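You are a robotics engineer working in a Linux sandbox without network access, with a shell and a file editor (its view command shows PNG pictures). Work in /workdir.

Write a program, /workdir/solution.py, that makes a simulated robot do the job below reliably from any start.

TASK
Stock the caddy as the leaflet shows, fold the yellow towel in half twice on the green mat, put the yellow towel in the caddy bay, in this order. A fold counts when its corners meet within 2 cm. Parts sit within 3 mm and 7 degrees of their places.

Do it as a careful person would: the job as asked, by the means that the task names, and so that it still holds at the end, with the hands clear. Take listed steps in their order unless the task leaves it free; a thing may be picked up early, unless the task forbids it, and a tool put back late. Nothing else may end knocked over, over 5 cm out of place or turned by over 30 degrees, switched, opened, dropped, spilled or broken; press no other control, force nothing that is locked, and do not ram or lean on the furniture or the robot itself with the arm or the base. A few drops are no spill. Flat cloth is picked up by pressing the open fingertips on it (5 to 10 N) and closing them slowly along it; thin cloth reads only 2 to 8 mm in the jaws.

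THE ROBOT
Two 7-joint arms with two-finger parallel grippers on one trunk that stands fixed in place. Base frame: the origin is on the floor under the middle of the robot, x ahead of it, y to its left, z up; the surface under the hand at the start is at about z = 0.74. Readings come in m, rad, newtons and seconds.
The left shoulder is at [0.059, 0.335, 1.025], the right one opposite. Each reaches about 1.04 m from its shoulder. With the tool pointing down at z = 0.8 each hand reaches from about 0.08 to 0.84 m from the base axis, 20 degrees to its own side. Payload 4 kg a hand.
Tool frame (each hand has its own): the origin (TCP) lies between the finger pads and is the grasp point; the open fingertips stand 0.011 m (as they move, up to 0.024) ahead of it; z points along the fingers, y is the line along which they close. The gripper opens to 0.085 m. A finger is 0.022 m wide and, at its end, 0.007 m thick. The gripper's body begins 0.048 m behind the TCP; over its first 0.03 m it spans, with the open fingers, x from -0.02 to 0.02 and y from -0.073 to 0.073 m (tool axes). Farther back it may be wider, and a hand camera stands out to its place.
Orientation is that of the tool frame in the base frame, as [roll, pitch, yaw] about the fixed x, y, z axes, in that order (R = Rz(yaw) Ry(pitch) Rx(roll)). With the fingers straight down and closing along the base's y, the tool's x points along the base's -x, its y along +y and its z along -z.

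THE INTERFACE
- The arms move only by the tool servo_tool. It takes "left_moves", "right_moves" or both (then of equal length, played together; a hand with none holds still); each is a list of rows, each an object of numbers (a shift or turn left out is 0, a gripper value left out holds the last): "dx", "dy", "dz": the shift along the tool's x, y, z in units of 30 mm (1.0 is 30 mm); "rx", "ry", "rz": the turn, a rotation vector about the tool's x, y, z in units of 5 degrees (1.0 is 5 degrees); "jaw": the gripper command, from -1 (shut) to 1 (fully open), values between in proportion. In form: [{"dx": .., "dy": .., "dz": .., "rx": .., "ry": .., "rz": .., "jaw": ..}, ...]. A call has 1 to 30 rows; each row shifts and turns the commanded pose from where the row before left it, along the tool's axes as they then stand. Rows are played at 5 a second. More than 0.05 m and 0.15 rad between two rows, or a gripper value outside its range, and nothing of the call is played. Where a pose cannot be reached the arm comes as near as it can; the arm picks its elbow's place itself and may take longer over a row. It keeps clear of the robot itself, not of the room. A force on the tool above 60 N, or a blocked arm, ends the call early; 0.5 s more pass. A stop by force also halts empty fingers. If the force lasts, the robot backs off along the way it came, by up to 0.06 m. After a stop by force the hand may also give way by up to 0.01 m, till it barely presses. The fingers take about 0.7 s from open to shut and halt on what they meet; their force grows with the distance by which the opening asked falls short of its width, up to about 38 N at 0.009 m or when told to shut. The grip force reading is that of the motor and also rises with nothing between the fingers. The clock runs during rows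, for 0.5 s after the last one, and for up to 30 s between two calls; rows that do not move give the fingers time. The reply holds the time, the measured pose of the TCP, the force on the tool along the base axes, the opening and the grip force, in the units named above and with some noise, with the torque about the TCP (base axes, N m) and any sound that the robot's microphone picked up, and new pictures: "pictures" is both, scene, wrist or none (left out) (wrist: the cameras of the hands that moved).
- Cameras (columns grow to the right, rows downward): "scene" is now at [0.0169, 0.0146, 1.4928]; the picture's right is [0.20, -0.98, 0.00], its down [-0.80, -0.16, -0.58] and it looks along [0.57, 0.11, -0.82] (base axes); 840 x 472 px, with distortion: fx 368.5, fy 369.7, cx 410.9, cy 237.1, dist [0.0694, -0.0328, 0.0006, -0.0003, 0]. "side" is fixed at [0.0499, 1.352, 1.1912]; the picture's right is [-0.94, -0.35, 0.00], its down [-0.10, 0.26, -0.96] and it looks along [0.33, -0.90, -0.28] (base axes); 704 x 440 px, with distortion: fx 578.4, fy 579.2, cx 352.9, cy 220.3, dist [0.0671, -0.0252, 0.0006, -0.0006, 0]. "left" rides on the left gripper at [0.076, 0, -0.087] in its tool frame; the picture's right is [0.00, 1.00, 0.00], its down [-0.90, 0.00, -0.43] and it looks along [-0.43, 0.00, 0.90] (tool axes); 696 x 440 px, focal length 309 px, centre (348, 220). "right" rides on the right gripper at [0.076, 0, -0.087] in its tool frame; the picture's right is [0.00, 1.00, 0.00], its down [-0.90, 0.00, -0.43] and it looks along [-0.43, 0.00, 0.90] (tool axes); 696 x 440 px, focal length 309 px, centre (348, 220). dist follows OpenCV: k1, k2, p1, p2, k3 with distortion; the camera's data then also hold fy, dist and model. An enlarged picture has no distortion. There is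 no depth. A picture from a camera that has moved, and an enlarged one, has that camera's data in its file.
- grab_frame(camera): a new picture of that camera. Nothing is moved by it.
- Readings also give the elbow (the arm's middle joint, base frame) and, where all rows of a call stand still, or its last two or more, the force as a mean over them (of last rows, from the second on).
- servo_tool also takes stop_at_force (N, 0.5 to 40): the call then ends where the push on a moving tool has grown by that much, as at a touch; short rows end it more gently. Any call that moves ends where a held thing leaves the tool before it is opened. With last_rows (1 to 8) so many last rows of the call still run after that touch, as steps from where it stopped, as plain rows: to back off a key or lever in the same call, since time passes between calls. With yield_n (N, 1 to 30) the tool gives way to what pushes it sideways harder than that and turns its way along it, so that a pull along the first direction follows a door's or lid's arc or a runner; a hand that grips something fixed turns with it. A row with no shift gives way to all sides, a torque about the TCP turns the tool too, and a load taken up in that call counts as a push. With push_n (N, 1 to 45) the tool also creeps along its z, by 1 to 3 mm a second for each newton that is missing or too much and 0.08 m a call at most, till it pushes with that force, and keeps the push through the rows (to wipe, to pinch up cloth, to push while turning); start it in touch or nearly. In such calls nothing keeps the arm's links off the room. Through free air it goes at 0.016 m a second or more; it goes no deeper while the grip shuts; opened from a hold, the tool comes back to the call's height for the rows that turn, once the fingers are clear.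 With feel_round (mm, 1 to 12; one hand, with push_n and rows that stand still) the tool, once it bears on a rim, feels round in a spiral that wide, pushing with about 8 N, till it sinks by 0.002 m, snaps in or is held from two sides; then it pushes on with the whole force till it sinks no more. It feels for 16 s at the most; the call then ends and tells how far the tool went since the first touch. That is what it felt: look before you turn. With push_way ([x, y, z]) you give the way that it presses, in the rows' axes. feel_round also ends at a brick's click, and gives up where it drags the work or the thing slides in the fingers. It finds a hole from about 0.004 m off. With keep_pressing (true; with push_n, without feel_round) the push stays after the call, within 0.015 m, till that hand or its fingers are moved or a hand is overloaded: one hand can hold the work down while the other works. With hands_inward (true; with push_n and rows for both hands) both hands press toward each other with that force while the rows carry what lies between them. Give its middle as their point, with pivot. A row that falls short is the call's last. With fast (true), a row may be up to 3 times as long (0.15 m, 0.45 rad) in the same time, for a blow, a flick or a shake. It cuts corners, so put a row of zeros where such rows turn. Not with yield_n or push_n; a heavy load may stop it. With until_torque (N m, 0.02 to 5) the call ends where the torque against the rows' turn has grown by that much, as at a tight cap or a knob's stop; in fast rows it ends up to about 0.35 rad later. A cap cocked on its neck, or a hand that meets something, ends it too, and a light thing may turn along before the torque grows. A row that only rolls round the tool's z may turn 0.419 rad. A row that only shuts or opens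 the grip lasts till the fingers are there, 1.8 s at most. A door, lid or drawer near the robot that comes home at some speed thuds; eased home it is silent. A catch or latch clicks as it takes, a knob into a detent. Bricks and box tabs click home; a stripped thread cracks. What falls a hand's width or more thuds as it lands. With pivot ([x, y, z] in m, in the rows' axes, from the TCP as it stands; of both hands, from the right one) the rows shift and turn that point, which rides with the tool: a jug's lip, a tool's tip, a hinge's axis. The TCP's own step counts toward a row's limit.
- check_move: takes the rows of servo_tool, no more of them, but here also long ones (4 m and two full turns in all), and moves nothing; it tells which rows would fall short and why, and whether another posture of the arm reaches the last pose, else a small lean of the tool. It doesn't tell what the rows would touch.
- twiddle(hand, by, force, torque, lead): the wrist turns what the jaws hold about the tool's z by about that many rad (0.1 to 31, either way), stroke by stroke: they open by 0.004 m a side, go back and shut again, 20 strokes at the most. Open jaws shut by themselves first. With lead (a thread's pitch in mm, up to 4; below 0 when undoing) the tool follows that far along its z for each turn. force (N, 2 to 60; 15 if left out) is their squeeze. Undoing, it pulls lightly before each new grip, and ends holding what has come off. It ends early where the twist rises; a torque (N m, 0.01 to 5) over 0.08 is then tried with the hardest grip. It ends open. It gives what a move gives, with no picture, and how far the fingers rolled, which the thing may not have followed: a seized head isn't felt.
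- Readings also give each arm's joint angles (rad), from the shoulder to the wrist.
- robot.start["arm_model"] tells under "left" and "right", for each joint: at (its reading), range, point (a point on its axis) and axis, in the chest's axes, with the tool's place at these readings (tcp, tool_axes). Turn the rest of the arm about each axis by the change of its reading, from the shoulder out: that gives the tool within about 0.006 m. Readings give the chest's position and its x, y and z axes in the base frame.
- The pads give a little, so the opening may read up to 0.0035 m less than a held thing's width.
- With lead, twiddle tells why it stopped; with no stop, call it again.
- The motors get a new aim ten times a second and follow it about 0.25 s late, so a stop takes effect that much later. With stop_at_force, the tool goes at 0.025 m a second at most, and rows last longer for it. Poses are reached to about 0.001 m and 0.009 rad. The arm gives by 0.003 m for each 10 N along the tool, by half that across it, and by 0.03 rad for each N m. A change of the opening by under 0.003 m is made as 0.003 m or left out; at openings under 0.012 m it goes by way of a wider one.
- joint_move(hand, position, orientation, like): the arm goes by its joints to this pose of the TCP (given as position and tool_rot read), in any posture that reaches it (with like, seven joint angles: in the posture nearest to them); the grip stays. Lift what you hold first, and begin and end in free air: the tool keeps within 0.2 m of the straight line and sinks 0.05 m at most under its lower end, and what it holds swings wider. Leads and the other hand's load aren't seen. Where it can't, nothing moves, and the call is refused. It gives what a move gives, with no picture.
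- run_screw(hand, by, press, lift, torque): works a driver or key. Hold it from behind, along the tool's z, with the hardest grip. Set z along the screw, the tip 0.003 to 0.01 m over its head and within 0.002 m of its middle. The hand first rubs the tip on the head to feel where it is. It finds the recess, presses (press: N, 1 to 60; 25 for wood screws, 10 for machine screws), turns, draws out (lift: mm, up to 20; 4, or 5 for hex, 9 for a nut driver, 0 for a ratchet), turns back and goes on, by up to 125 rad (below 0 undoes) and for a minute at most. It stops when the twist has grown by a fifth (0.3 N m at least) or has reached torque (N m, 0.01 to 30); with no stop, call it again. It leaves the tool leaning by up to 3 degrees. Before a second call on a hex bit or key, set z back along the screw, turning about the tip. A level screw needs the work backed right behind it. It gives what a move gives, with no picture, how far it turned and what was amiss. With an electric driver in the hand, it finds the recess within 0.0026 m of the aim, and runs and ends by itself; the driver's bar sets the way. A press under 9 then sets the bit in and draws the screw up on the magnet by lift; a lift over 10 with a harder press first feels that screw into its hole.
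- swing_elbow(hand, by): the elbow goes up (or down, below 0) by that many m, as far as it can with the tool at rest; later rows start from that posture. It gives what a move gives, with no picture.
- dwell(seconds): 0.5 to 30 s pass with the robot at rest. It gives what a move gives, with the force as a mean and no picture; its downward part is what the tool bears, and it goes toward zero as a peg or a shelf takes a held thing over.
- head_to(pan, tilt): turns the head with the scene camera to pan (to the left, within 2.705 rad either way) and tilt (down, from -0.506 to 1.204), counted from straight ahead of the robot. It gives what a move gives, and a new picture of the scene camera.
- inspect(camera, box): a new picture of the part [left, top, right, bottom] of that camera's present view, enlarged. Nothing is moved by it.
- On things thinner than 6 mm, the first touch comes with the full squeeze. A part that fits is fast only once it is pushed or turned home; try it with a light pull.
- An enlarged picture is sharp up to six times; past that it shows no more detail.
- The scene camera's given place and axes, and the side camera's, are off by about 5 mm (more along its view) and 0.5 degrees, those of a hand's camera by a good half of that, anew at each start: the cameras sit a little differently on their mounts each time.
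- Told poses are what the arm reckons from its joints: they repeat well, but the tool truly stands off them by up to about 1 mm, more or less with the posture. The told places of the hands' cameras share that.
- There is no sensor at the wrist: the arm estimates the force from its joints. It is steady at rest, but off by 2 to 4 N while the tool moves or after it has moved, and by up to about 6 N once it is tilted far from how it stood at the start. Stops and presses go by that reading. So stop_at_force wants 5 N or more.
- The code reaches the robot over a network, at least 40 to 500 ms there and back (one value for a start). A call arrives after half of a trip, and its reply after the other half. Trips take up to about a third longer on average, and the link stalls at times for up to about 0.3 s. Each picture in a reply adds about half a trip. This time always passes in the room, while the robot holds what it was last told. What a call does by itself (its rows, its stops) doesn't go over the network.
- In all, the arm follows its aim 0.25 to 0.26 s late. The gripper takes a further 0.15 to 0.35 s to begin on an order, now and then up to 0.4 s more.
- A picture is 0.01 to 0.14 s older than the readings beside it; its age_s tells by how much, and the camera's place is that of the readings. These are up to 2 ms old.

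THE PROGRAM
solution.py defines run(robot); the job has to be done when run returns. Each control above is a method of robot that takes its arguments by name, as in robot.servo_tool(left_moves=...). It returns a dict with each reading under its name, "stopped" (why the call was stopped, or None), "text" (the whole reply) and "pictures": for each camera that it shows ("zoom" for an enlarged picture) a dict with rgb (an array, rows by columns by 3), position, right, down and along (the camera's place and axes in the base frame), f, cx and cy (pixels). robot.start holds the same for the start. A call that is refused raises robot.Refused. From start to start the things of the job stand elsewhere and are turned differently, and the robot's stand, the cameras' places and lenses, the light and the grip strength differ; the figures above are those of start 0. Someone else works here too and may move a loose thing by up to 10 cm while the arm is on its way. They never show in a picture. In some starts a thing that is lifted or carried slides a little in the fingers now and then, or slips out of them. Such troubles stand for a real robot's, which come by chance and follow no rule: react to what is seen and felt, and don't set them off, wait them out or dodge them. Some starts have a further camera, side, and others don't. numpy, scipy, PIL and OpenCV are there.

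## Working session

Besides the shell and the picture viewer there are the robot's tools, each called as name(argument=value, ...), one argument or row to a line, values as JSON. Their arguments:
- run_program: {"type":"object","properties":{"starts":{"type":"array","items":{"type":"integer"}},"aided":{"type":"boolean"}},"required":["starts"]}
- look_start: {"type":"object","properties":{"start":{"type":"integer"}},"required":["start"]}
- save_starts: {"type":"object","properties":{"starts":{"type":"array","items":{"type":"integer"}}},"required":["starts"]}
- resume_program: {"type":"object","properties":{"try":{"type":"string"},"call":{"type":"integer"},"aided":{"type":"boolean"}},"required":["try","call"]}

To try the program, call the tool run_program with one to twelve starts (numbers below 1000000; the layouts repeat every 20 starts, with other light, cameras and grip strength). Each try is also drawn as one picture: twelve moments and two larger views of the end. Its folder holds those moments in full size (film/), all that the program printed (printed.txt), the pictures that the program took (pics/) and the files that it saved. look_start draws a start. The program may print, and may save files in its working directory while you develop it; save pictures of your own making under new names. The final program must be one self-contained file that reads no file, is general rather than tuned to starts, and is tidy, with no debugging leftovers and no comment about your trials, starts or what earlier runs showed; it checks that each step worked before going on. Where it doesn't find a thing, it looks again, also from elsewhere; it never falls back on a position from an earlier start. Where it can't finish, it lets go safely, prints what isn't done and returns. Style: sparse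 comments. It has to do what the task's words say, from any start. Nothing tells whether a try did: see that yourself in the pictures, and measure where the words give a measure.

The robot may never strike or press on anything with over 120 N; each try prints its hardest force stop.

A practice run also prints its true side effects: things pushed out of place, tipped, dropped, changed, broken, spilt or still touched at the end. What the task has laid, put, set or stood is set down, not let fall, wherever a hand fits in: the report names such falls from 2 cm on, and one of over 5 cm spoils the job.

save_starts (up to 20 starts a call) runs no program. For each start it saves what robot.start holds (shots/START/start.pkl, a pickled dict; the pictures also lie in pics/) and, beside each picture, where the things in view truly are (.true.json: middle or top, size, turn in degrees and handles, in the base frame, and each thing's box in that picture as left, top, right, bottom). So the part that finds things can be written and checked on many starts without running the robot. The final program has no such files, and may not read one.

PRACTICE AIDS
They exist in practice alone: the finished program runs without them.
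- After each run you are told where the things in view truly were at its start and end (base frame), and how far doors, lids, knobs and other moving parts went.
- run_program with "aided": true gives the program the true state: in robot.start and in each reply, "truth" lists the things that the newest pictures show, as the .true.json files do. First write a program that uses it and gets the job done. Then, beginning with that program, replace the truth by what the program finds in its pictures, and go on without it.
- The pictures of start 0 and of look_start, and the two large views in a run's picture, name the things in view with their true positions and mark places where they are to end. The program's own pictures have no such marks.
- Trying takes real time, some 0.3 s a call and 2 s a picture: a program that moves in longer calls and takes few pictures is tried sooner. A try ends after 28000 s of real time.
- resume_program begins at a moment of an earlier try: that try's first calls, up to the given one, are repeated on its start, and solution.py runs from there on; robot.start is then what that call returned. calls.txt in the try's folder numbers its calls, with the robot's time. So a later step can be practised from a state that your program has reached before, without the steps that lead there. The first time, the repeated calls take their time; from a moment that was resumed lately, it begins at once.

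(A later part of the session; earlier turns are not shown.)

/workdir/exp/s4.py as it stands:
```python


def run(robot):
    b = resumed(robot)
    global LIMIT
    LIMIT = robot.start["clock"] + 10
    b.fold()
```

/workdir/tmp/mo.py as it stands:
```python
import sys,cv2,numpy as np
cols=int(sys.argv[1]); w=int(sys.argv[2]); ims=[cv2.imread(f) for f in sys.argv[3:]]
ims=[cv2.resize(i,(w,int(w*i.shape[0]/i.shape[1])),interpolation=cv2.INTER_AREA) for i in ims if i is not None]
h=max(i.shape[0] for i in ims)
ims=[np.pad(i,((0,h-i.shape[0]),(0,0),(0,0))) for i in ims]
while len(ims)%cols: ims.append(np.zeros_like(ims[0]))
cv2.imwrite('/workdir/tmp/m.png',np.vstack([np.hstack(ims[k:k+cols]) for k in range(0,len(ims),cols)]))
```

```bash
cd /workdir && wc -l src/*.py exp/dbg.py exp/r*.py exp/s4.py && cat src/towel.py
```

```text
  263 src/base.py
   99 src/caddy.py
  186 src/cloth.py
  123 src/parts.py
   54 src/see.py
  222 src/shop.py
  681 src/towel.py
  199 exp/dbg.py
   12 exp/r1.py
   17 exp/r2.py
   28 exp/r3.py
   24 exp/res.py
   34 exp/res2.py
    7 exp/s4.py
 1949 total


X, Y = np.eye(2)
SHUT_TIP = 0.024
SKEW = 0.25
BITE = 0.042
TILT = 0.9
LEANS = sorted((l for l in np.mgrid[-1.12:1.13:0.07, -1.12:1.13:0.07].reshape(2, -1).T if norm(l) < 1.13), key=norm)
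SIDE_LEANS = np.array([0, 0.05, -0.05, 0.1, -0.1, 0.15, -0.15, 0.2, -0.2, 0.3, -0.3, 0.45, -0.45, 0.6, -0.6, 0.8, -0.8])


class Lost(Exception):
    """The towel left a hand, or the hands could not follow."""


class Grip:
    """A pinch with one fingertip set down at xy and the other w farther along closing.

    Level fingertips on the cloth take the top layer alone. Tilted, the first one ploughs in from outside an edge and takes every layer.
    """

    def __init__(self, xy, closing, w, tilt=0.0):
        self.xy, self.closing, self.w, self.tilt = xy, closing, w, tilt

    def pose(self):
        R = down(self.yaw, self.tilt * self.closing + self.side * heading(self.yaw))
        across = R[:, 1] * np.sign(R[:2, 1] @ self.closing)
        return at(self.xy, MAT + 0.0065 * self.tilt + 0.011 * abs(np.sin(self.side))) + self.w / 2 * across - tip(self.w) * R[:, 2], R

    def heeled(self, w, height, dip=0.004):
        """The pose at opening w with the second fingertip at this height, and the first one lower by up to dip."""
        R = down(self.yaw, dip / ((self.w if dip > 0 else w) + 0.007) * self.closing + self.side * heading(self.yaw))
        across = R[:, 1] * np.sign(R[:2, 1] @ self.closing)
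        return at(self.xy + self.w * self.closing, MAT + height + 0.011 * abs(np.sin(self.side))) - w / 2 * across - tip(w) * R[:, 2], R

    def ways(self, hand, posts, swing=0.0, cost=0.0, side_cost=1.0):
        """Copies for each yaw and side lean in which the hand can pinch so and then turn by swing."""
        found = []
        for yaw in bearing(self.closing) + np.array([1, -1]) * np.pi / 2:
            r = roll(hand, self.xy, yaw)
            if abs(r) > 2.7 or abs(r + swing) > 2.7 - 0.3 * min(abs(swing), 1):
                continue
            for side in SIDE_LEANS:
                way = copy.copy(self)
                way.yaw, way.side, way.cost = yaw, side, cost + side_cost * abs(side) + 0.02 * abs(r) + max(0, abs(r) - 2.4)
                p, R = way.pose()
                if in_reach(hand, p, R, 0.02) and in_reach(hand, p + 0.07 * UP, R, 0.02) and gap_to_posts(hand_balls(p, R, self.w), posts) > 0.005:
                    way.balls = np.r_[hand_balls(p, R, self.w), arm_balls(hand, p, R)]
                    found.append(way)
        return found


def best_pair(lefts, rights):
    """The cheapest grips that keep the two arms apart, and their cost."""
    for f, g in sorted(itertools.product(lefts, rights), key=lambda t: t[0].cost + t[1].cost)[:2000]:
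        if gap_between(f.balls, g.balls) > 0.025:
            return {"left": f, "right": g}, f.cost + g.cost
    return None, np.inf


def foot(cloth, grip, tip_xy):
    """Where the first fingertip goes for a grip at this tip of the outline."""
    if grip.tilt:
        return cloth.edge_before(tip_xy + 0.014 * grip.inward, grip.closing) - 0.005 * grip.closing
    return cloth.foothold(tip_xy, grip.closing, grip.w) - grip.w / 2 * grip.closing


def tip_grips(cloth, i, closing, slack, on_top, hand, posts, swing=0.0):
    """Ways to pinch point i of the outline, closing up to slack off this direction."""
    found = []
    for off in np.radians(np.arange(-90, 91, 15)):
        grip = Grip(None, heading(bearing(closing) + off), BITE, 0.0 if on_top else 0.06)
        if abs(off) < slack and grip.closing @ cloth.inward(i) > 0.3:
            grip.tip, grip.inward = cloth.rim[i], cloth.inward(i)
            grip.xy = foot(cloth, grip, grip.tip)
            found += grip.ways(hand, posts, swing, 0.5 * abs(off), 0.4 if on_top else 1.0)
    return found


def posture(hand, xy, height, yaw, posts, lean=(0.0, 0.0)):
    """The pose with the shut fingertips here, leaning by as little as reach and the things on the table ask."""
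    for extra in LEANS + LEANS[:1]:
        R = down(yaw, extra + lean)
        p = at(xy, MAT + height + 0.011 * np.sin(norm(extra))) - SHUT_TIP * R[:, 2]
        if in_reach(hand, p, R) and gap_to_posts(hand_balls(p, R, 0.02)[4:], posts) > 0.012:
            break
    return p, R


class Bar:
    """Both hands with the towel between them, as the ends of a level bar that points from the right hand to the left."""

    def __init__(self, job):
        self.job, self.posts, self.tilt = job, job.posts(), 0.0
        self.measure()
        self.yaws = {h: yaw_lean(job.rot(h))[0] - self.angle for h in HANDS}

    def measure(self):
        left, right = (self.job.fingertips(h)[:2] for h in HANDS)
        self.middle, self.length, self.angle = (left + right) / 2, norm(left - right), bearing(left - right)

    def poses(self, xy, height, angle, length, tilt):
        for apart, way in itertools.product(np.arange(0, 0.6, 0.05), (unit(heading(angle) + Y), Y)):
            poses = {h: posture(h, xy + s * length / 2 * heading(angle), height, self.yaws[h] + angle, self.posts, tilt * left_of(heading(angle)) - s * apart * way)
                     for h, s in zip(HANDS, (1, -1))}
            self.clear = all(gap_between(*(np.r_[hand_balls(p + z * UP, R, 0.02), arm_balls(h, p + z * UP, R)] for h, (p, R) in poses.items())) > gap
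                             for z, gap in ((0, 0.02), (0.05, 0.01)))
            if self.clear:
                break
        return poses

    def go(self, *stops, angle=None, length=None, tilt=None, speed=0.12, strict=True, **options):
        """Through these stops, each a middle and a height over the mat; angle, length and the hands' tilt change on the way to the first."""
        self.measure()
        now = np.r_[self.middle, self.job.fingertips("left")[2] - MAT, self.angle, self.length, self.tilt]
        angle, length, self.tilt = self.angle + (0 if angle is None else wrap(angle - self.angle)), length or self.length, tilt or self.tilt
        steps = []
        for xy, height in stops:
            goal = np.r_[xy, height, angle, length, self.tilt]
            n = int(max(norm((goal - now)[:3]) / 0.1, norm((goal - now)[3:]) / 0.3)) + 1
            steps += [self.poses(q[:2], *q[2:]) for q in np.linspace(now, goal, n + 1)[1:]]
            now = goal
        self.job.go({h: [s[h] for s in steps] for h in HANDS}, speed, **options)
        self.measure()
        short = not options and max(norm(self.job.pos(h) - steps[-1][h][0]) for h in HANDS) > 0.01
        if strict and (short or not all(map(self.job.holds_cloth, HANDS))):
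            log("LOST", short, [self.job.width(h) for h in HANDS], [(mm(self.job.pos(h)), mm(self.job.pos(h) - steps[-1][h][0]), self.job.force(h), yaw_lean(steps[-1][h][1]), yaw_lean(self.job.rot(h))) for h in HANDS], self.job.state["text"][:200])
            raise Lost

    def lay(self, end, way, drop, graze, low, angle, speed=0.08, strict=True, tilt=None, sink=0.022):
        """Draws the cloth, which hangs by drop, down along way until the fingertips are at end; first its tail skims along for graze."""
        for graze in np.linspace(graze, min(graze, 0.09), 5):
            start = end - (drop - sink + graze) * way
            self.poses(start, drop + 0.006, angle, self.length, tilt or 0.0)
            if self.clear:
                break
        self.go((start, drop + 0.03), angle=angle, tilt=tilt, speed=speed + 0.02, strict=strict)
        self.go((start, drop + 0.006), (start + graze * way, drop - sink), (end - 0.03 * way, low + 0.022), (end, low), speed=speed, strict=strict)


class Spreader(Bench):
    """Gets the towel to lie flat on the mat."""

    def fingertips(self, hand):
        return self.pos(hand) + SHUT_TIP * self.rot(hand)[:, 2]

    def holds_cloth(self, hand):
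        return self.jaw[hand] < -0.99 and self.width(hand) > 0.0003

    def aside(self, hand):
        p = np.array([min(self.mat[0], 0.45), self.mat[1] + 0.45 * np.sign(SHOULDER[hand][1]), 1.05])
        return p, down(outward(hand, p) + np.pi)

    def make_room(self, hand):
        other = HANDS[hand == "left"]
        if norm(self.pos(other) - self.aside(other)[0]) > 0.02:
            self.go({other: [self.leaning(other, at(self.pos(other), max(self.pos(other)[2], 0.96))), self.aside(other)]}, speed=0.24)

    def survey_towel(self):
        way = heading(outward("left", self.mat))
        if min(self.pos(h)[2] for h in HANDS) < 0.9:
            self.rise(HANDS)
        self.go({"left": [(at(self.mat - 0.125 * way, 1.16), down(bearing(-way), 0.42 * way), MAX_OPEN)], "right": [(*self.aside("right"), 0.04)]}, speed=0.24)
        self.view = self.look("left")
        self.green = mat_colour(self.view, self.mat)
        return self.cloth_in(self.view, Plan(self.mat, 0.36, 0.0015, MAT + 0.003))

    def cloth_in(self, view, plan):
        return Cloth(yellow(view, plan, self.mat, mat_colour(view, self.mat, self.green)), plan)

    def close_look(self, hand, xy, half):
        return self.cloth_in(self.look(hand), Plan(xy, half, 0.001, MAT + 0.002))

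    def layers(self, hand, view, xy):
        """The outlines of the whole towel and of its top layer near xy, from an enlarged part of this view."""
        size = np.array(view.rgb.shape[1::-1])
        half = np.clip(0.085 * view.K[0, 0] / norm(view.pos - at(xy, MAT)) / size[0], 1 / 12, 0.49) * size
        middle = np.clip(view.project(at(xy, MAT)), half, size - half)
        box = [int(v) for v in np.r_[middle - half, middle + half]]
        zoomed = View(self.note(self.robot.inspect(camera=hand, box=box))["pictures"]["zoom"]).corrected(self.mount[hand])
        whole = self.cloth_in(zoomed, Plan(xy, 0.065, 0.0005, MAT + 0.004))
        top = whole.found and top_layer(zoomed, whole)
        layer_picture(self, zoomed, whole, top)
        if not (top and top.found):
            raise Lost
        return whole, top

    def hover(self, grips, w=None):
        poses = {h: grip.pose() for h, grip in grips.items()}
        high = {h: at(p[:2] + 0.06 * (len(grips) - 1) * np.sign(SHOULDER[h][1]) * Y, 0.95) for h, (p, R) in poses.items()}
        self.go({h: [(high[h], reaching(h, high[h], *yaw_lean(R)), w or grips[h].w), (p + 0.07 * UP, R)] for h, (p, R) in poses.items()}, speed=0.22)
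        if max(norm(self.pos(h) - p - 0.07 * UP) for h, (p, R) in poses.items()) > 0.006:
            log("NOT THERE")
            raise Lost

    def gather(self, grips):
        """Presses the fingertips on the cloth and draws it up into a ridge between them."""
        poses = {h: grip.pose() for h, grip in grips.items()}
        if self.go({h: [(p + 0.03 * UP, R), (p + 0.007 * UP,)] for h, (p, R) in poses.items()}, speed=0.1)["stopped"]:
            raise Lost
        rows = {}
        for h, grip in grips.items():
            widths = np.linspace(grip.w, 0.014, 6)
            slide = bool(grip.tilt) * np.sign(poses[h][1][:2, 1] @ grip.closing) * (widths[0] - widths[1]) / 2 / 0.03
            rows[h] = [{"jaw": self.jaw[h]}] * 4 + [{"dy": slide, "jaw": 2 * w / MAX_OPEN - 1} for w in widths[1:]]
        self.play(rows, push_n=6 if any(grip.tilt for grip in grips.values()) else 7)
        log("   down", [round(1000 * (self.fingertips(h)[2] - MAT), 1) for h in grips], [round(self.force(h)[2], 1) for h in grips], [grips[h].side for h in grips])

    def nip(self, grips):
        self.go({h: [(self.pos(h) + z / 1000 * UP, None, 0.0) for z in (1, 1.5, 2, 2.5, 3, 3.5, 4, 6, 12, 20, 28)] for h in grips})
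        self.check_hold(grips)

    def check_hold(self, grips):
        log("   pinched", [self.width(h) for h in grips])
        if not all(map(self.holds_cloth, grips)):
            self.go({h: [(self.pos(h) - 0.02 * UP,)] for h in grips}, speed=0.1)
            self.let_go({h: -grip.closing for h, grip in grips.items()}, 0.02, 0.03)
            raise Lost

    def pinch(self, grips):
        self.gather(grips)
        self.nip(grips)

    def pinch_tips(self, grips, peel=False):
        self.hover(grips)
        for h, grip in grips.items():
            close = self.layers(h, self.look(h), grip.tip + 0.02 * grip.inward)[1] if peel else self.close_look(h, grip.tip, 0.1)
            found = [xy for xy in (close.farthest(-grip.inward, grip.tip, reach) for reach in (0.02, 0.05)) if xy is not None]
            if not found:
                log("NO TIP")
                self.let_go_at.append(grip.tip)
                raise Lost
            grip.xy = foot(close, grip, found[-1 if peel else 0])
        self.pinch(grips)

    def rise(self, hands):
        self.go({h: [self.leaning(h, at(self.pos(h)[:2] + k * np.sign(SHOULDER[h][1]) * Y, max(self.pos(h)[2], z))) for k, z in ((0.015, 0.88), (0.06, 0.96))] for h in hands})

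    def let_go(self, ways, w, sweep):
        """Opens toward each hand's way and strokes on along it, so that the pinched ridge lies down flat."""
        start = {h: self.pos(h) for h in ways}
        self.go({h: [(start[h] + at(way * w * k / 4, 0), None, w * k / 2) for k in (1, 2)] + [(None,)] * 2 for h, way in ways.items()})
        self.go({h: [self.leaning(h, start[h] + at(way * (w / 2 + k * sweep), z)) for k, z in ((1, 0), (1.3, 0.05))] for h, way in ways.items()}, speed=0.06)
        self.let_go_at = [p[:2] for p in start.values()]
        self.rise(ways)

    def shake_out(self, cloth, on_top):
        """Hangs the towel from one outlying point and draws it down across the mat, which leaves a corner at its tail."""
        tips = sorted(cloth.tips(), key=lambda t: -0.05 * t[1] - norm(cloth.rim[t[0]] - cloth.centre) - self.dice.normal(0, 0.01))
        posts = self.posts()
        for i, _ in tips:
            grips = tip_grips(cloth, i, cloth.inward(i), 1.2, on_top, "left", posts)
            if grips:
                break
        else:
            raise Unfinished("the towel is out of reach")
        grip = min(grips, key=lambda g: g.cost)
        drawing("it%02d" % self.round, self.view, cloth, [grip.tip])
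        if grip.tip[1] < self.mat[1] - 0.17:
            self.park("right")
        self.pinch_tips({"left": grip})
        way, start = unit((0.6, 0.8)), self.mat - 0.15
        stops = ((start, 0.46), (start, 0.42), (start + 0.36 * way, 0.07), (start + 0.42 * way, 0.01))
        path = [posture("left", xy, height, bearing(way) + np.pi / 2, posts) for xy, height in stops]
        self.go({"left": [posture("left", self.fingertips("left"), height, grip.yaw, posts) for height in (0.15, 0.36)] + path[:1]})
        self.go({"left": path[1:]}, speed=0.12)
        self.let_go({"left": way}, 0.03, 0.02)

    def pair_grips(self, cloth, i, j, on_top):
        """The best grips at these two points of the outline and the way to lay the towel out from them, with their cost."""
        best = (np.inf, None, None)
        for ends, way in (((i, j), X), ((j, i), -X)):
< truncated lines 288-414 >
...zip(HANDS, ends)]
        grips, _ = best_pair(*ways)
        if not grips:
            raise Lost
        return grips

    def centre_grip(self, hand, grip, inset, length=0.0):
        """Moves a hovering grip to the middle of its edge; what the edge lacks of length is rucked up at its far end."""
        inward = left_of(grip.closing) * (-1 if hand == "left" else 1)
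        xy = grip.xy + grip.w / 2 * grip.closing
        cloth = self.close_look(hand, xy, 0.2)
        if not cloth.found:
            raise Lost
        edge = xy - inward * cloth.reach(xy, -inward, np.outer(np.linspace(-0.025, 0.025, 6), grip.closing))
        ahead, behind = (cloth.reach(edge, s * grip.closing, np.outer(np.linspace(0.012, 0.05, 8), inward)) for s in (1, -1))
        middle = edge + inset * inward + (ahead - behind + max(length - ahead - behind, 0) * grip.closing[0]) / 2 * grip.closing
        log("   centre", hand, "moved", mm([(middle - xy) @ grip.closing, (middle - xy) @ inward]), "edge", mm(ahead + behind))
        if abs((middle - xy) @ grip.closing) > 0.025 or norm(middle - xy) > 0.045:
            raise Lost
        grip.xy = middle - grip.w / 2 * grip.closing

    def unpinch(self, hands):
        """Opens with the fingertips pressed on, which strokes the ridge flat."""
        self.play({h: [{"jaw": 2 * w / MAX_OPEN - 1} for w in (0.012, 0.012, 0.012, 0.012, 0.02, 0.028, 0.036, 0.044, 0.044, 0.044)] for h in hands}, push_n=4)
        self.go({h: [(self.pos(h) + 0.03 * UP,)] for h in hands}, speed=0.1)

    def pinch_line(self, grips):
        """A hand that stays empty tries again while the other holds on."""
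        empty = grips
        for _ in range(3):
            self.gather(empty)
            self.go({h: [(self.pos(h) + z / 1000 * UP, None, 0.0) for z in (1, 1.5, 2, 2.5, 3, 3.5, 4, 4)] for h in empty})
            log("   pinched line", [self.width(h) for h in grips])
            empty = {h: grip for h, grip in grips.items() if not self.holds_cloth(h)}
            if not empty:
                return
            self.unpinch(empty)
        if len(empty) < len(grips):
            self.unpinch(set(grips) - set(empty))
        raise Lost

    def drag(self, shifts):
        """Presses the fingertips, which nearly touch, on the top layer and draws it along."""
        rows = {}
        for h, shift in shifts.items():
            still = {"jaw": self.jaw[h]}
            rows[h] = [still] * 5 + [dict(still, **dict(zip(("dx", "dy", "dz"), self.rot(h).T @ at(shift, 0) / 4 / 0.03)))] * 4
        self.play(rows, push_n=6)
        log("   dragged", [(round(1000 * (self.fingertips(h)[2] - MAT), 1), round(self.force(h)[2], 1)) for h in shifts])
        self.go({h: [(self.pos(h) + 0.03 * UP,)] for h in shifts}, speed=0.1)

    def first_fold(self, cloth):
        grips = self.line_grips(cloth.quad())
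        self.hover(grips)
        length = max(SIDES, key=lambda side: abs(side - norm(grips["left"].xy - grips["right"].xy) - 0.042))
        for h in HANDS:
            self.centre_grip(h, grips[h], 0.021, length)
        aims(self, grips)
        self.pinch_line(grips)
        bar, way, drop = Bar(self), left_of(heading(SKEW)), length / 2 - 0.017
        end = np.array([np.clip(0.52, self.mat[0] - 0.04, self.mat[0] + 0.01), self.mat[1] + 0.08])
        bar.go((bar.middle, drop + 0.03), speed=0.1)
        bar.lay(end, way, drop, 0.15, 0.008, SKEW, sink=0.035)
        self.let_go({h: way for h in HANDS}, 0.016, 0.025)
        gaps(self, "fold1", way, heading(SKEW), True)

    def nudge(self, xy, shift, height):
        log("   nudge", mm(shift))
        yaw, posts = outward("left", xy) + np.pi, self.posts()
        p, R = posture("left", xy, height, yaw, posts)
        if not self.fly("left", p + 0.045 * UP, R, 0.012):
            raise Lost
        self.move("left", p, speed=0.06)
        self.drag({"left": shift})

    def stack(self, corner, u, v, view):
        """The tips of the outline and the top layer's corner, at a corner whose sides face u and v."""
        way = unit(u + v)
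        whole, top = self.layers("left", view, corner - 0.03 * way)
        tips = [whole.farthest(unit(way + k * (u - v))) for k in (0.35, 0, -0.35)]
        inset = sum(a * bare(whole, top, tips[1], a, np.outer(np.linspace(0.02, 0.05, 7), -b), 70) for a, b in ((u, v), (v, u)))
        return np.array(tips), min(top.farthest(way) + 0.002 * way, tips[1] - inset, key=lambda p: p @ way)

    def check_half(self, cloth, slack):
        """The nudges that the once folded towel still needs, or None if it is past nudging."""
        a, b, c, d = facing(cloth.quad(), -Y)
        out, (width, length) = unit(a + b - c - d), cloth.box()
        if not (0.145 < width < 0.19 and 0.285 < length < 0.36):
            return None
        nudges, middle = [], (a + b) / 2
        for corner in (a, b):
            side = unit(corner - middle)
            tips, top = self.stack(corner, out, side, self.view)
            shift = tips[1] - 0.003 * unit(out + side) - top
            log("   half", "top", mm([(top - tips[1]) @ out, (top - tips[1]) @ side]), "tip", mm([(tips[1] - corner) @ out, (tips[1] - corner) @ side]), "tips", mm(norm(tips[0] - tips[2])))
            if norm(corner - tips[1]) > 0.018 + slack or norm(shift) > 0.06:
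                return None
            if norm(shift) > 0.011 + slack:
                nudges.append((top - 0.022 * unit(out + side), shift))
        return nudges

    def check_square(self, cloth, view, slack, limit):
        """The same for the twice folded towel, whose corners lie far and to the right."""
        a, b, c, d = facing(cloth.quad(), X)
        out, side = unit(a + b - c - d), unit(a + d - b - c)
        depth = norm(a + b - c - d) / 2
        log("   square", mm(cloth.box()), "depth", mm(depth - self.depth))
        if cloth.box()[0] < 0.14 or cloth.box()[1] > 0.19 + slack or abs(depth - self.depth - 0.003) > 0.014 + slack:
            return None
        tips, top = self.stack(a, out, side, view)
        points = np.r_[tips, [top]]
        spread = np.linalg.norm(points[:, None] - points, axis=-1)
        log("   square", "top", mm([(top - tips[1]) @ out, (top - tips[1]) @ side]), "tips", mm(spread[:3, :3].max()), "all", mm(spread.max()), "tip", mm([(tips[1] - a) @ out, (tips[1] - a) @ side]))
        if spread[:3, :3].max() > 0.015 + slack or spread.max() > 0.032:
            return None
        return [(top - 0.022 * unit(out + side), tips[1] - 0.003 * unit(out + side) - top)] if spread.max() > limit + slack else []

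    def second_fold(self, cloth):
        """A pinch from above would take one layer alone at the open edge, so the right hand ploughs in there from the side."""
        a, b, c, d = facing(cloth.quad(), Y)
        across = unit(a + b - c - d)
        back, swing = -left_of(across), wrap(np.pi / 2 - bearing(across))
        lanes = np.outer(np.linspace(-0.008, 0.008, 3), back)

        def toe(cloth, xy, inward):
            return xy - inward * (cloth.reach(xy, -inward, lanes) + 0.007)

        right = Grip(toe(cloth, (c + d) / 2 + V["shift"] * back, across), across, V["w"], 0.1)
        left = Grip((a + b) / 2 - 0.013 * across - 0.022 * back, back, 0.044)
        if V["both"]:
            left = Grip(toe(cloth, (a + b) / 2 + V["shift"] * back, -across), -across, 0.033, 0.1)
        grips, _ = best_pair(left.ways("left", self.posts(), swing), right.ways("right", self.posts(), swing))
        if not grips:
            raise Lost
        log("   plough", [(round(g.yaw, 2), g.side) for g in grips.values()])
        self.hover(grips)
        for h, g in grips.items():
            if g.tilt:
                close = self.close_look(h, g.xy, 0.08)
                log("   toe moved", mm((toe(close, g.xy, g.closing) - g.xy) @ g.closing))
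                if not close.found or norm(toe(close, g.xy, g.closing) - g.xy) > 0.015:
                    raise Lost
                g.xy = toe(close, g.xy, g.closing)
            else:
                self.centre_grip(h, g, 0.013)
        aims(self, grips)
        self.clamp({h: g for h, g in grips.items() if g.tilt}, 4)
        if not V["both"]:
            self.pinch_line({"left": grips["left"]})
        zoom(self, "right", "zh%02d" % self.round)
        self.depth = cloth.box()[1] / 2
        bar, drop = Bar(self), self.depth - 0.017
        end, angle = np.array([max(placed(self.caddy, BAY)[0] - 0.06, 0.33), self.mat[1] - 0.05]), bar.angle + swing
        bar.go((bar.middle, drop + 0.03), speed=0.1)
        hanging(self)
        snap(self, "hang%02d" % self.round, self.robot.grab_frame(camera="scene"), "scene")
        bar.lay(end, -X, drop, V["graze"], 0.011, angle, sink=V["sink"])
        gaps(self, "laid", X, Y, True)
        self.let_go({"left": np.zeros(2) if V["both"] else -X, "right": np.zeros(2)}, 0.02, V["sweep"])
        gaps(self, "fold2", X, Y, True)

    def clamp(self, grips, lift=12):
        """The inner fingertip holds the layers down while the outer one ploughs in under their edge."""
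        self.go({h: [g.heeled(g.w, z) for z in (0.035, 0.01)] for h, g in grips.items()}, speed=0.1)
        paths = {}
        for h, g in grips.items():
            widths = np.linspace(g.w, 0.014, 6)
            paths[h] = [(*g.heeled(g.w, 0.01), g.w)] * 4 + [(*g.heeled(v, 0.01), w) for v, w in zip(widths, [*widths[1:], 0.014])]
        self.go(paths, push_n=5)
        steps = ((0, 0.5), (2, 1), (4, 1.5), (4, 1.5), (4, 2), (4, 2), (4, lift / 2), (4, lift))
        self.go({h: [(self.pos(h) + at(k * g.closing, z) / 1000, None, 0.0) for k, z in steps] for h, g in grips.items()})
        self.check_hold(grips)

    def take_square(self, cloth):
        """Grips the folded towel near both ends of the edge that faces the caddy, and so holds its four corners together."""
        quad, lanes = cloth.quad(), np.linspace(-0.01, 0.01, 3)
        k = np.argmin((quad + np.roll(quad, -1, 0))[:, 1])
        along = unit(quad[(k + 1) % 4] - quad[k])
        inward = left_of(along)
        front = cloth.centre - (cloth.reach(cloth.centre, -inward, np.outer(lanes, along)) - 0.025) * inward

        def toe(cloth, hand):
            side, inset = (along, 0.021) if hand == "left" else (-along, 0.017)
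            xy = front + side * (cloth.reach(front, side, np.outer(lanes, inward)) - inset)
            return xy - inward * (cloth.reach(xy, -inward, np.outer(0.7 * lanes, along)) + 0.007)

        grips, _ = best_pair(*(Grip(toe(cloth, h), inward, w, 0.15).ways(h, self.posts(), 0.6) for h, w in zip(HANDS, (0.037, 0.035))))
        if not grips:
            raise Lost
        log("   clamp", [(round(g.yaw, 2), g.side) for g in grips.values()])
        self.hover(grips)
        for h, grip in grips.items():
            close = self.cloth_in(self.look(h), Plan(cloth.centre, 0.14, 0.001, MAT + 0.005))
            if not close.found or norm(toe(close, h) - grip.xy) > 0.02:
                raise Lost
            log("   toe moved", mm([(toe(close, h) - grip.xy) @ inward, (toe(close, h) - grip.xy) @ along]))
            grip.xy = toe(close, h)
        self.clamp(grips)

    def carry(self, cloth):
        """Draws the folded towel over the caddy's wall into the bay; its tail never hangs free, which would shift the layers."""
        self.take_square(cloth)
        gaps(self, "clamped", Y, X, True)
        zoom(self, "left", "zc%02d" % self.round)
        bar = Bar(self)
        stops = [(placed(self.caddy, BAY + (-0.002, y)), height) for y, height in ((0.19, 0.045), (0.14, 0.072), (0.09, 0.075), (0.0, 0.055), (-0.055, 0.016))]
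        bar.go(*stops[:3], angle=self.caddy[2], speed=0.07)
        gaps(self, "over", Y, X, True)
        bar.go(*stops[3:], speed=0.07)
        gaps(self, "down", Y, X, True)
        self.let_go({h: -left_of(heading(self.caddy[2])) for h in HANDS}, 0.02, 0.0)

    def look_in_bay(self):
        bay = at(placed(self.caddy, BAY), FLOOR)
        self.park("right")
        self.fly("left", *eye_pose("left", bay, outward("left", bay) + np.pi, 0.3, -0.06), MAX_OPEN)
        self.view = self.look("left")
        return self.cloth_in(self.view, Plan(bay, 0.2, 0.001, MAT + 0.006))

    def lies_in_bay(self):
        for attempt in range(4):
            cloth = self.look_in_bay()
            drawing("it9%d" % attempt, self.view, cloth)
            gaps(self, "in bay", Y, X)
            if not cloth.found or (np.abs(local(self.caddy, cloth.rim) - BAY) > BAY_HALF + 0.004).any():
                return False
            nudges = self.check_square(cloth, self.view, self.slack(), 0.017 if attempt > 1 else 0.011)
            if not nudges or attempt == 1:
                return True
            self.nudge(*nudges[0], 0.008)

    def slack(self):
        return min(0.0015 * max(self.unfoldings - 2, 0), 0.005)

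    def next_step(self, cloth):
        """Takes the towel one step further from what it looks like now; True once it lies folded in the bay."""
        if self.folds:
            folds, self.folds = self.folds, 0
            nudges = self.check_half(cloth, self.slack()) if folds == 1 else self.check_square(cloth, self.view, self.slack(), 0.014 if self.tries < 2 else 0.017)
            self.tries += 1
            if nudges is None or self.tries > 5:
                self.unfoldings += 1
                return self.flatten(cloth, folds)
            self.folds = folds
            for xy, shift in nudges:
                self.nudge(xy, shift, 0.002 + 0.002 * folds)
            if nudges:
                return False
            if folds == 2:
                self.carry(cloth)
                self.folds = 0
                return self.lies_in_bay()
            self.second_fold(cloth)
            self.folds, self.tries = 2, 0
            return False
        (short, stray), share = cloth.flaws(), cloth.area / AREA
        ease = min(0.0005 * max(self.flips - 4, 0), 0.003)
        if not (share > 0.985 - 3 * ease and short.max() < 0.0095 + ease and stray < 0.013 + ease):
            return False if share > 0.92 and self.smooth(cloth) else self.flatten(cloth, False)
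        try:
            self.first_fold(cloth)
        except Lost:
            self.refusals += 1
            if self.refusals % 2 or any(map(self.holds_cloth, HANDS)):
                raise
            return self.flatten(self.survey_towel(), False)
        self.folds, self.flips, self.tries = 1, 0, 0

    def fold(self):
        self.dice, self.let_go_at, self.laid, self.ironed = np.random.default_rng(0), [], X, []
        self.folds = self.flips = self.tries = self.unfoldings = self.refusals = 0
        for self.round in range(ROUNDS):
            cloth = self.survey_towel()
            if not cloth.found:
                raise Unfinished("the towel was not found")
            if progress(self, cloth):
                return
            try:
                if self.next_step(cloth):
                    return
            except Lost:
                self.recover()
        raise Unfinished("the towel is not folded")
```

```bash
cd /workdir && sed -n 286,416p src/towel.py
```

```text
            pairs += [(i, after), (before, i)]
        options = []
        for i, j in pairs:
            d, stray, q = norm(cloth.rim[i] - cloth.rim[j]), cloth.stray(i, j), [like.get(k, 0.0) for k in (i, j)]
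            stale = sum(norm(cloth.rim[k] - xy) < 0.07 for k in (i, j) for xy in self.let_go_at)
            if d > 0.11 and (j - i) % len(cloth.rim) < len(cloth.rim) / 2:
                score = 0.12 * sum(np.sqrt(q)) + 0.5 * min(d, 0.62 - d) - (2 - 1.5 * np.sqrt(min(q))) * stray - 0.06 * stale
                score -= 3 * max(0, 0.285 - d) * (cloth.area > 0.62 * AREA)
                options.append((score + self.dice.normal(0, 0.002 * min(self.flips, 12)), i, j, cloth.area > 0.7 * AREA and 0.275 < d < 0.335 and stray < 0.015))

        def layered(k):
            return cloth.area < 0.6 * AREA and like.get(k, 0) > 0.2 and min(norm(cloth.rim[e] - cloth.rim[k]) for e in cloth.legs(k)) > 0.12

        best = (0.09, None, None, False)
        for score, i, j, clean in sorted(options)[::-1]:
            if score > best[0]:
                cost, grips, way = self.pair_grips(cloth, i, j, layered)
                best = max(best, (score - cost, grips, way, clean), key=lambda b: b[0])
        log("   best %.3f" % best[0], best[2:])
        return best[1:]

    def lay_out(self, bar, way=X, length=None, drop=0.305):
        """Lays whatever hangs from the hands down along way."""
        x = self.mat[0]
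        start, end = (max(x - 0.25, 0.28), min(x + 0.14, 0.77)) if way[0] > 0 else (min(x + 0.21, 0.83), x - 0.135)
        self.laid, self.ironed = way, []
        bar.go((bar.middle, 0.36), length=length, strict=False)
        bar.lay(np.array([end, self.mat[1] - 0.01]), way, drop, abs(end - start) - drop + 0.02, 0.006, np.pi / 2, 0.11, False)
        self.let_go({h: way for h in HANDS}, 0.016, 0.03)

    def spread(self, cloth, grips, way, taut, peel):
        self.pinch_tips(grips, peel)
        bar = Bar(self)
        extent = np.abs((cloth.rim - grips["left"].tip) @ left_of(unit(grips["left"].tip - grips["right"].tip))).max()
        bar.go((bar.middle, 0.16), (bar.middle, 0.36), length=bar.length - 0.004, speed=0.15)
        if not taut:
            bar.go((np.array([max(self.mat[0] - 0.19, 0.3), self.mat[1]]), 0.37), angle=np.pi / 2, speed=0.15)
            bar.go((bar.middle, 0.37), length=0.44, stop_at_force=5)
            log("   taut", mm(bar.length))
        self.lay_out(bar, way, bar.length - 0.006 * (not taut), np.clip(extent - 0.02, 0.278, 0.305) if cloth.area > 0.85 * AREA else 0.305)

    def iron(self, hand, grip):
        """One fingertip holds the cloth while the other strokes outward over the rim, which turns over whatever is folded in there."""
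        pose = lambda w, height: grip.heeled(w, height, -0.0006)
        self.make_room(hand)
        if not self.fly(hand, *pose(0.012, 0.05), 0.012):
            raise Lost
        self.move(hand, *pose(0.012, 0.004), speed=0.08)
        self.go({hand: [(*pose(w, 0.004), w) for w in np.r_[[0.012] * 3, np.linspace(0.012, grip.w, 9)]] + [(None,)] * 2}, push_n=6)
        log("   ironed", hand, round(1000 * (self.pos(hand)[2] - tip(grip.w) - MAT), 1), round(self.force(hand)[2], 1), grip.side)
        above = self.pos(hand) + 0.05 * UP
        if self.move(hand, above, speed=0.1)["stopped"]:
            self.move(hand, above, speed=0.1)

    def smooth(self, cloth):
        """Irons out the corners where the outline stays short of them; False if there is nothing left to try."""
        posts, done = self.posts(), []
        for lack, xy, out in cloth.lacks(self.laid):
            xy = cloth.lane(xy, out) if (0.009 if (xy - cloth.centre) @ self.laid > 0 else 0.016) < lack < 0.045 else None
            tried = [before for p, before in self.ironed if xy is not None and norm(p - xy) < 0.06]
            if xy is None or tried and lack > tried[-1] - 0.004 or len(tried) > 1:
                continue
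            ways = [(way.cost + 0.1 * (h == "right"), h, way) for h in HANDS for way in Grip(xy + 0.026 * out, -out, 0.082).ways(h, posts) if abs(way.side) < 0.5]
            log("   lane", mm(lack), mm(xy - cloth.centre), out.round(1), len(ways), len(tried))
            if ways and (xy + 0.026 * out)[0] > self.mat[0] - MAT_HALF[0]:
                _, hand, way = min(ways, key=lambda w: w[0])
                self.iron(hand, way)
                done.append((xy, lack))
        self.ironed += done
        return bool(done)

    def flatten(self, cloth, folded):
        """One step toward a flat towel; a folded one is opened by the top layer at its open edge, which faces right or, after two folds, away."""
        self.flips += 1
        if folded:
            ends = (np.argmax(cloth.rim @ way) for way in ((1, -1), (-1, -1) if folded == 1 else (1, 1)))
            (_, grips, way), taut = self.pair_grips(cloth, *ends, lambda k: True), False
        else:
            grips, way, taut = self.choose_pair(cloth) if self.let_go_at else (None, None, False)
        if grips:
            drawing("it%02d" % self.round, self.view, cloth, [g.tip for g in grips.values()])
            self.spread(cloth, grips, way, taut, folded)
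        else:
            self.shake_out(cloth, folded or self.round and self.dice.random() < 0.4)

    def recover(self):
        """Puts down whatever the hands still hold and lifts them clear."""
        if any(map(self.holds_cloth, HANDS)):
            held = [h for h in HANDS if self.jaw[h] < -0.99]
            if len(held) == 2:
                return self.lay_out(Bar(self))
        self.rise([h for h in HANDS if self.pos(h)[2] < 0.95] or HANDS)


def facing(quad, way):
    """The corners anticlockwise, beginning with the two on the side that faces this way."""
    return max((np.roll(quad, k, 0) for k in range(4)), key=lambda q: unit(q[0] + q[1] - q[2] - q[3]) @ way)


def bare(whole, top, xy, way, lanes, percentile):
    """By how much the top layer stays short of the outline this way."""
    return max(0.0, np.percentile([whole.reach(xy, way, [lane]) - top.reach(xy, way, [lane]) for lane in lanes], percentile))


class Folder(Spreader):
    """Folds the flat towel by lifting it along the fold line and laying the hanging halves down on each other."""

    def line_grips(self, quad):
        """Top grips at both ends of the line that halves the quad from side to side, closing across that line."""
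        a, b, c, d = facing(quad, Y)
        ends = (a + b) / 2, (c + d) / 2
        swing, closing = wrap(SKEW - bearing(ends[0] - ends[1])), -left_of(unit(ends[0] - ends[1]))
        ways = [Grip(xy + 0.021 * unit(quad.mean(0) - xy) - 0.022 * closing, closing, 0.044).ways(h, self.posts(), swing, side_cost=10.0 if h == "left" else 1.0)
                for h, xy in zip(HANDS, ends)]
        grips, _ = best_pair(*ways)
        if not grips:
            raise Lost
        return grips

    def centre_grip(self, hand, grip, inset, length=0.0):
        """Moves a hovering grip to the middle of its edge; what the edge lacks of length is rucked up at its far end."""
        inward = left_of(grip.closing) * (-1 if hand == "left" else 1)
        xy = grip.xy + grip.w / 2 * grip.closing
        cloth = self.close_look(hand, xy, 0.2)
        if not cloth.found:
            raise Lost
        edge = xy - inward * cloth.reach(xy, -inward, np.outer(np.linspace(-0.025, 0.025, 6), grip.closing))
        ahead, behind = (cloth.reach(edge, s * grip.closing, np.outer(np.linspace(0.012, 0.05, 8), inward)) for s in (1, -1))
        middle = edge + inset * inward + (ahead - behind + max(length - ahead - behind, 0) * grip.closing[0]) / 2 * grip.closing
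        log("   centre", hand, "moved", mm([(middle - xy) @ grip.closing, (middle - xy) @ inward]), "edge", mm(ahead + behind))
        if abs((middle - xy) @ grip.closing) > 0.025 or norm(middle - xy) > 0.045:
```

```bash
cd /workdir && python3 tmp/mo.py 3 600 runs/079_start7/it01.jpg runs/079_start7/zh01.jpg runs/079_start7/hang01.jpg runs/079_start7/it02.jpg runs/079_start7/ly02_03.jpg runs/079_start7/it03.jpg; cat runs/079_start7/log.txt | tail -60 | cut -c1-250
```

```text
cal [[0.00047, -0.00307, 0.00279, 0.00025, -4e-05, -7e-05], [-0.00021, 0.00065, 0.00094, 0.0, -0.0003, -0.0001]] [0.4749, -0.0097, -0.0009] [0.5029, 0.3423]
from 065_start7:74
=== 0 161.2 folds 0 area 1.01 box [296, 338] short [1, 6, 2, 8] stray 12 0.96 [[619, 498, 743], [648, 210, 743], [329, 191, 755], [300, 476, 745]]
  *  1.01 [296, 338] stray 12 nr2 r12 z13 s2 | fr1 r10 z1 s8 | fl0 r5 z1 s1 | nl3 r3 z3 s6
   centre left moved [-1, 0] edge 324
   centre right moved [-12, 1] edge 330
   aims {'left': [(158, 11), (150, -278), (-169, -255), (-161, 31)], 'right': [(170, 260), (161, -29), (-158, -6), (-150, 280)]} [(-1.44, 0.0), (-1.44, -0.05)]
   down [1.9, 2.2] [8.5, 6.9] [0.0, -0.05]
   pinched line [0.0028, 0.0023]
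   gaps fold1 [((3, 0), [-3, -2, 1]), ((2, 1), [-3, 0, 1])]
=== 1 202.2 folds 1 area 0.53 box [173, 304] short [0, 1, 10, 6] stray 8 0.5 [[688, 312, 749], [399, 248, 744], [398, 251, 743], [689, 315, 748]]
   gaps now [((3, 0), [-3, -1, 1]), ((2, 1), [-3, 1, 1])]
   half top [-1, -1] tip [-9, -3] tips 2
   half top [-1, -1] tip [-5, -3] tips 4
   plough [(-1.35, 0.0), (3.36, -0.3)]
   centre left moved [-3, 8] edge 293
   toe moved 2
   aims {'left': [(147, -139), (-149, -139), (-149, -136), (148, -136)], 'right': [(-6, -135), (-7, 161), (-3, 161), (-3, -137)]} [(-1.35, 0.0), (3.36, -0.3)]
   pinched [0.0023]
   down [2.5] [7.3] [0.0]
   pinched line [0.0021]
   hanging [[593, 264, 78], [540, 287, 40], [484, 339, 1], [614, 411, 5]]
   gaps laid [((3, 2), [-45, -31, 10]), ((0, 1), [6, 15, 1])]
   gaps fold2 [((3, 2), [-45, -23, 4]), ((0, 1), [7, 10, 0])]
=== 2 249.9 folds 2 area 0.36 box [186, 258] short [44, 19, 1, 14] stray 32 0.34 [[456, 196, 745], [463, 206, 745], [482, 357, 751], [527, 380, 747]]
   gaps now [((3, 2), [-23, -45, 4]), ((0, 1), [10, 7, 0])]
   square [186, 258] depth 4
   down [3.9, 2.6] [7.3, 7.6] [0.0, 0.0]
   pinched [0.0044, 0.0028]
      > 272.5 stopped in row 3 (right hand): the force on the tool changed by as much as was asked
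   taut 273
=== 3 294.0 folds 0 area 0.41 box [251, 256] short [12, 1, 8, 17] stray 34 0.37 [[384, 198, 749], [538, 370, 762], [381, 425, 761], [388, 454, 770]]
```

View /workdir/tmp/m.png

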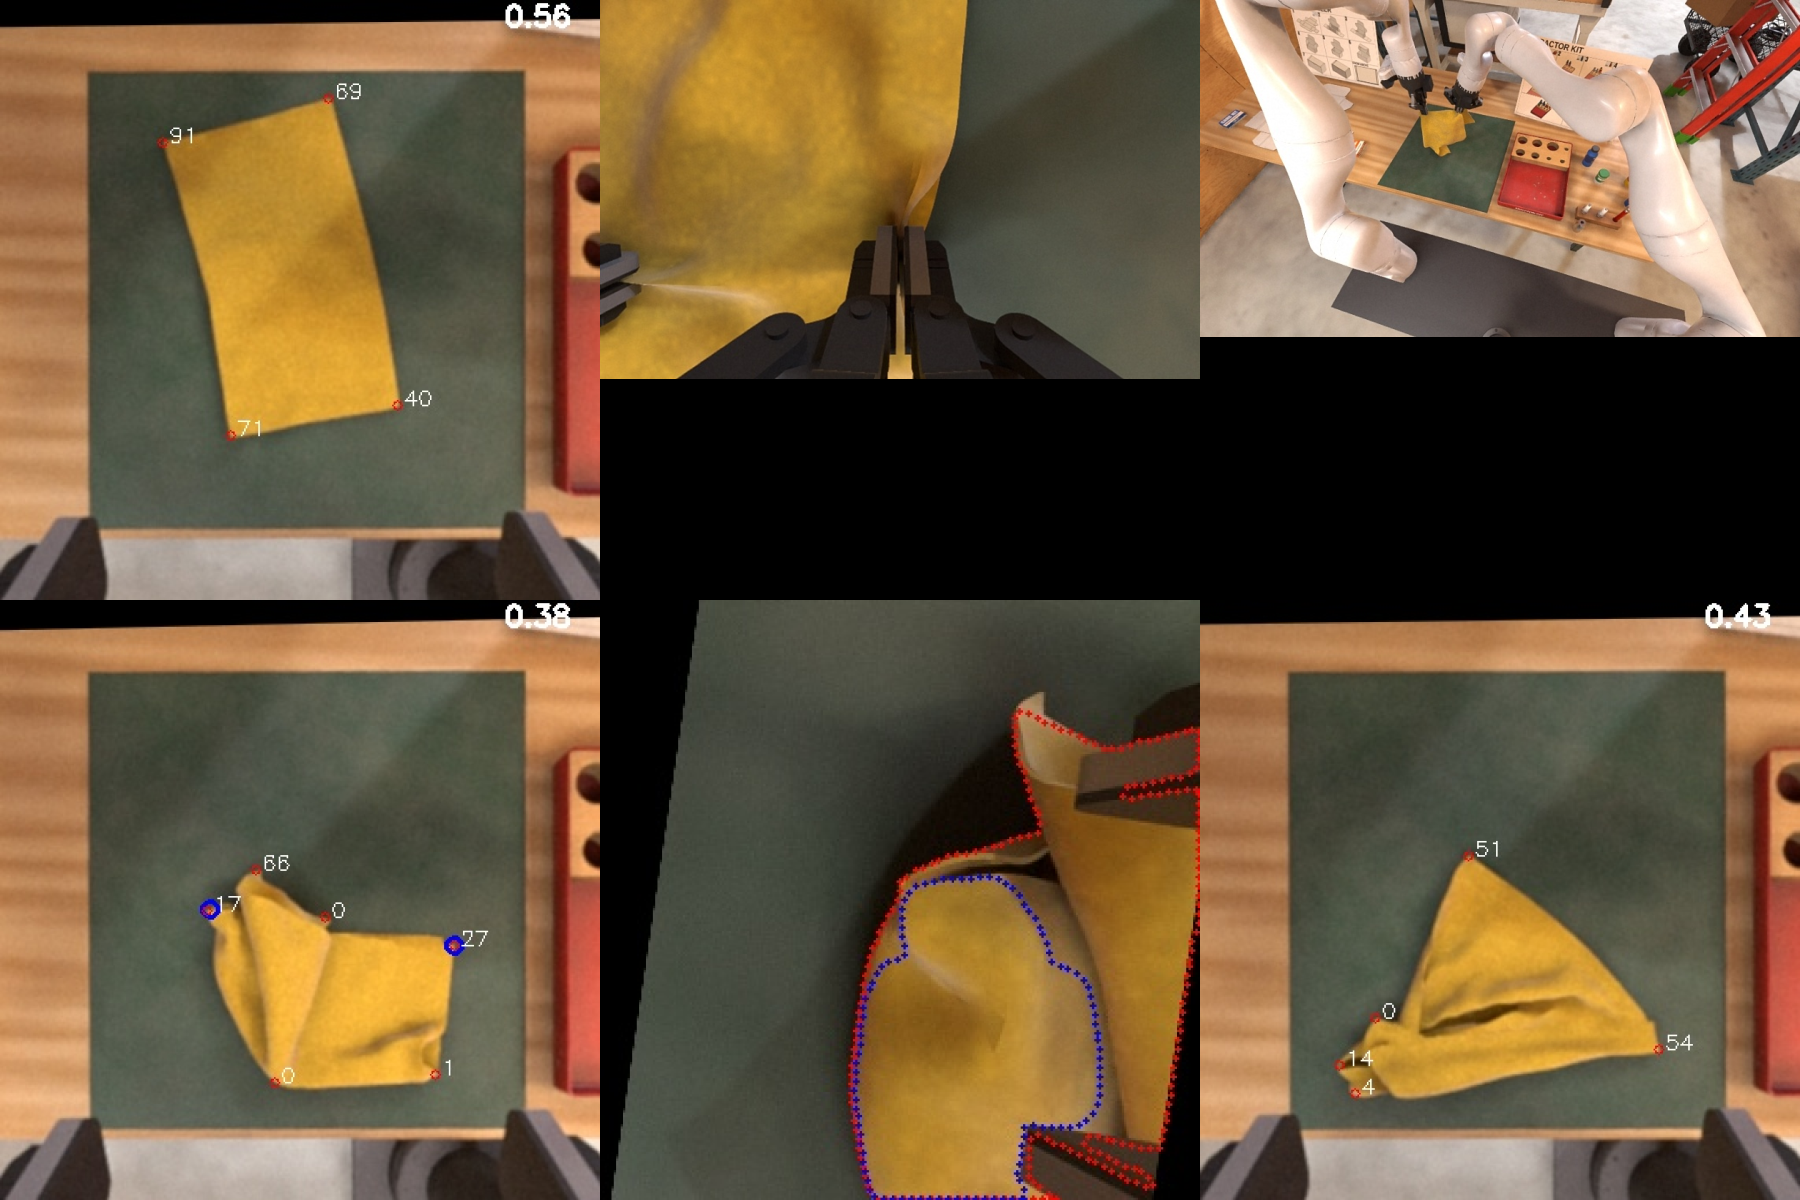

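```bash
cd /workdir && ls -t exp | head -50 | tr '\n' ' '; echo; ls *.bak src/*.bak 2>/dev/null; for f in $(ls *.bak src/*.bak 2>/dev/null | grep -E "073|076"); do echo "## $f"; awk '/def second_fold/,/def (clamp|take_square|carry)/' $f | head -60; done; python3 -c "import mujoco" 2>&1 | tail -1
```

```text
s4.py dbg.py r2.py s3.py s2.py res2.py s1.py points.json q3.py q2.py q1.py p1.py p2.py i5.py i4.py i3.py i2.py i1.py w3.py w2.py w1.py res.py r3.py v8.py carry.py v7.py v6.py v5.py v4.py v3.py v2.py v1.py u9.py u8.py u7.py u6.py u5.py u4.py u3.py prim.py u2.py u1.py r1.py e12.py t11.py e11.py e10.py t10.py t9.py e9.py 
cloth_v069.py.bak
src/towel_v054.py.bak
src/towel_v055.py.bak
src/towel_v058.py.bak
src/towel_v060.py.bak
src/towel_v064.py.bak
towel_v067.py.bak
towel_v069.py.bak
towel_v073.py.bak
towel_v076.py.bak
towel_v078.py.bak
## towel_v073.py.bak
    def second_fold(self, cloth):
        grips = self.line_grips(cloth.quad(), 0.0, (0.02, 0.011))
        self.hover(grips)
        self.centre_grip("left", grips["left"], np.clip(self.strip - 0.003, 0.005, 0.009) - 0.011)
        self.centre_grip("right", grips["right"], 0.011)
        aims(self, grips)
        self.pinch_both_layers(grips)
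        self.depth = cloth.box()[1] / 2
        bar, drop = Bar(self), self.depth - 0.017
        end = np.array([placed(self.caddy, BAY)[0] - 0.004, self.mat[1] - 0.14])
        bar.go((bar.middle, drop + 0.03), speed=0.1)
        hanging(self)
        bar.go((np.array([end[0], bar.middle[1]]), drop + 0.03), angle=0.0, speed=0.1)
        # Tilted hands bend the layers less, so they slide less on each other.
        bar.lay(end, -Y, drop, 0.14, 0.013, 0.0, tilt=TILT, sink=0.035)
        self.slip_out(-Y)
        gaps(self, "fold2", -Y, X, True)

    def clamp(self, grips):
## towel_v076.py.bak
    def second_fold(self, cloth):
        """The left hand takes the bare strip of the lower layer, and the upper layer rides on it."""
        grips = self.line_grips(cloth.quad(), 0.0, (0.02, 0.011))
        self.hover(grips)
        self.centre_grip("left", grips["left"], np.clip(self.strip - 0.003, 0.006, 0.014) - 0.011)
        self.centre_grip("right", grips["right"], 0.013 + min(0.05 * abs(grips["right"].side), 0.007))
        aims(self, grips)
        self.pinch_line(grips)
        self.depth = cloth.box()[1] / 2
        bar, drop = Bar(self), self.depth - 0.017
        end = np.array([placed(self.caddy, BAY)[0] - 0.004, self.mat[1] - 0.14])
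        bar.go((bar.middle, drop + 0.03), speed=0.1)
        hanging(self)
        snap(self, "hang%02d" % self.round, self.robot.grab_frame(camera="scene"), "scene")
        bar.go((np.array([end[0], bar.middle[1]]), drop + 0.03), angle=0.0, speed=0.1)
        # Tilted hands bend the layers less, so they slide less on each other.
        bar.lay(end, -Y, drop, 0.14, 0.013, 0.0, tilt=TILT, sink=0.035)
        self.slip_out(-Y)
        gaps(self, "fold2", -Y, X, True)

    def clamp(self, grips):
```

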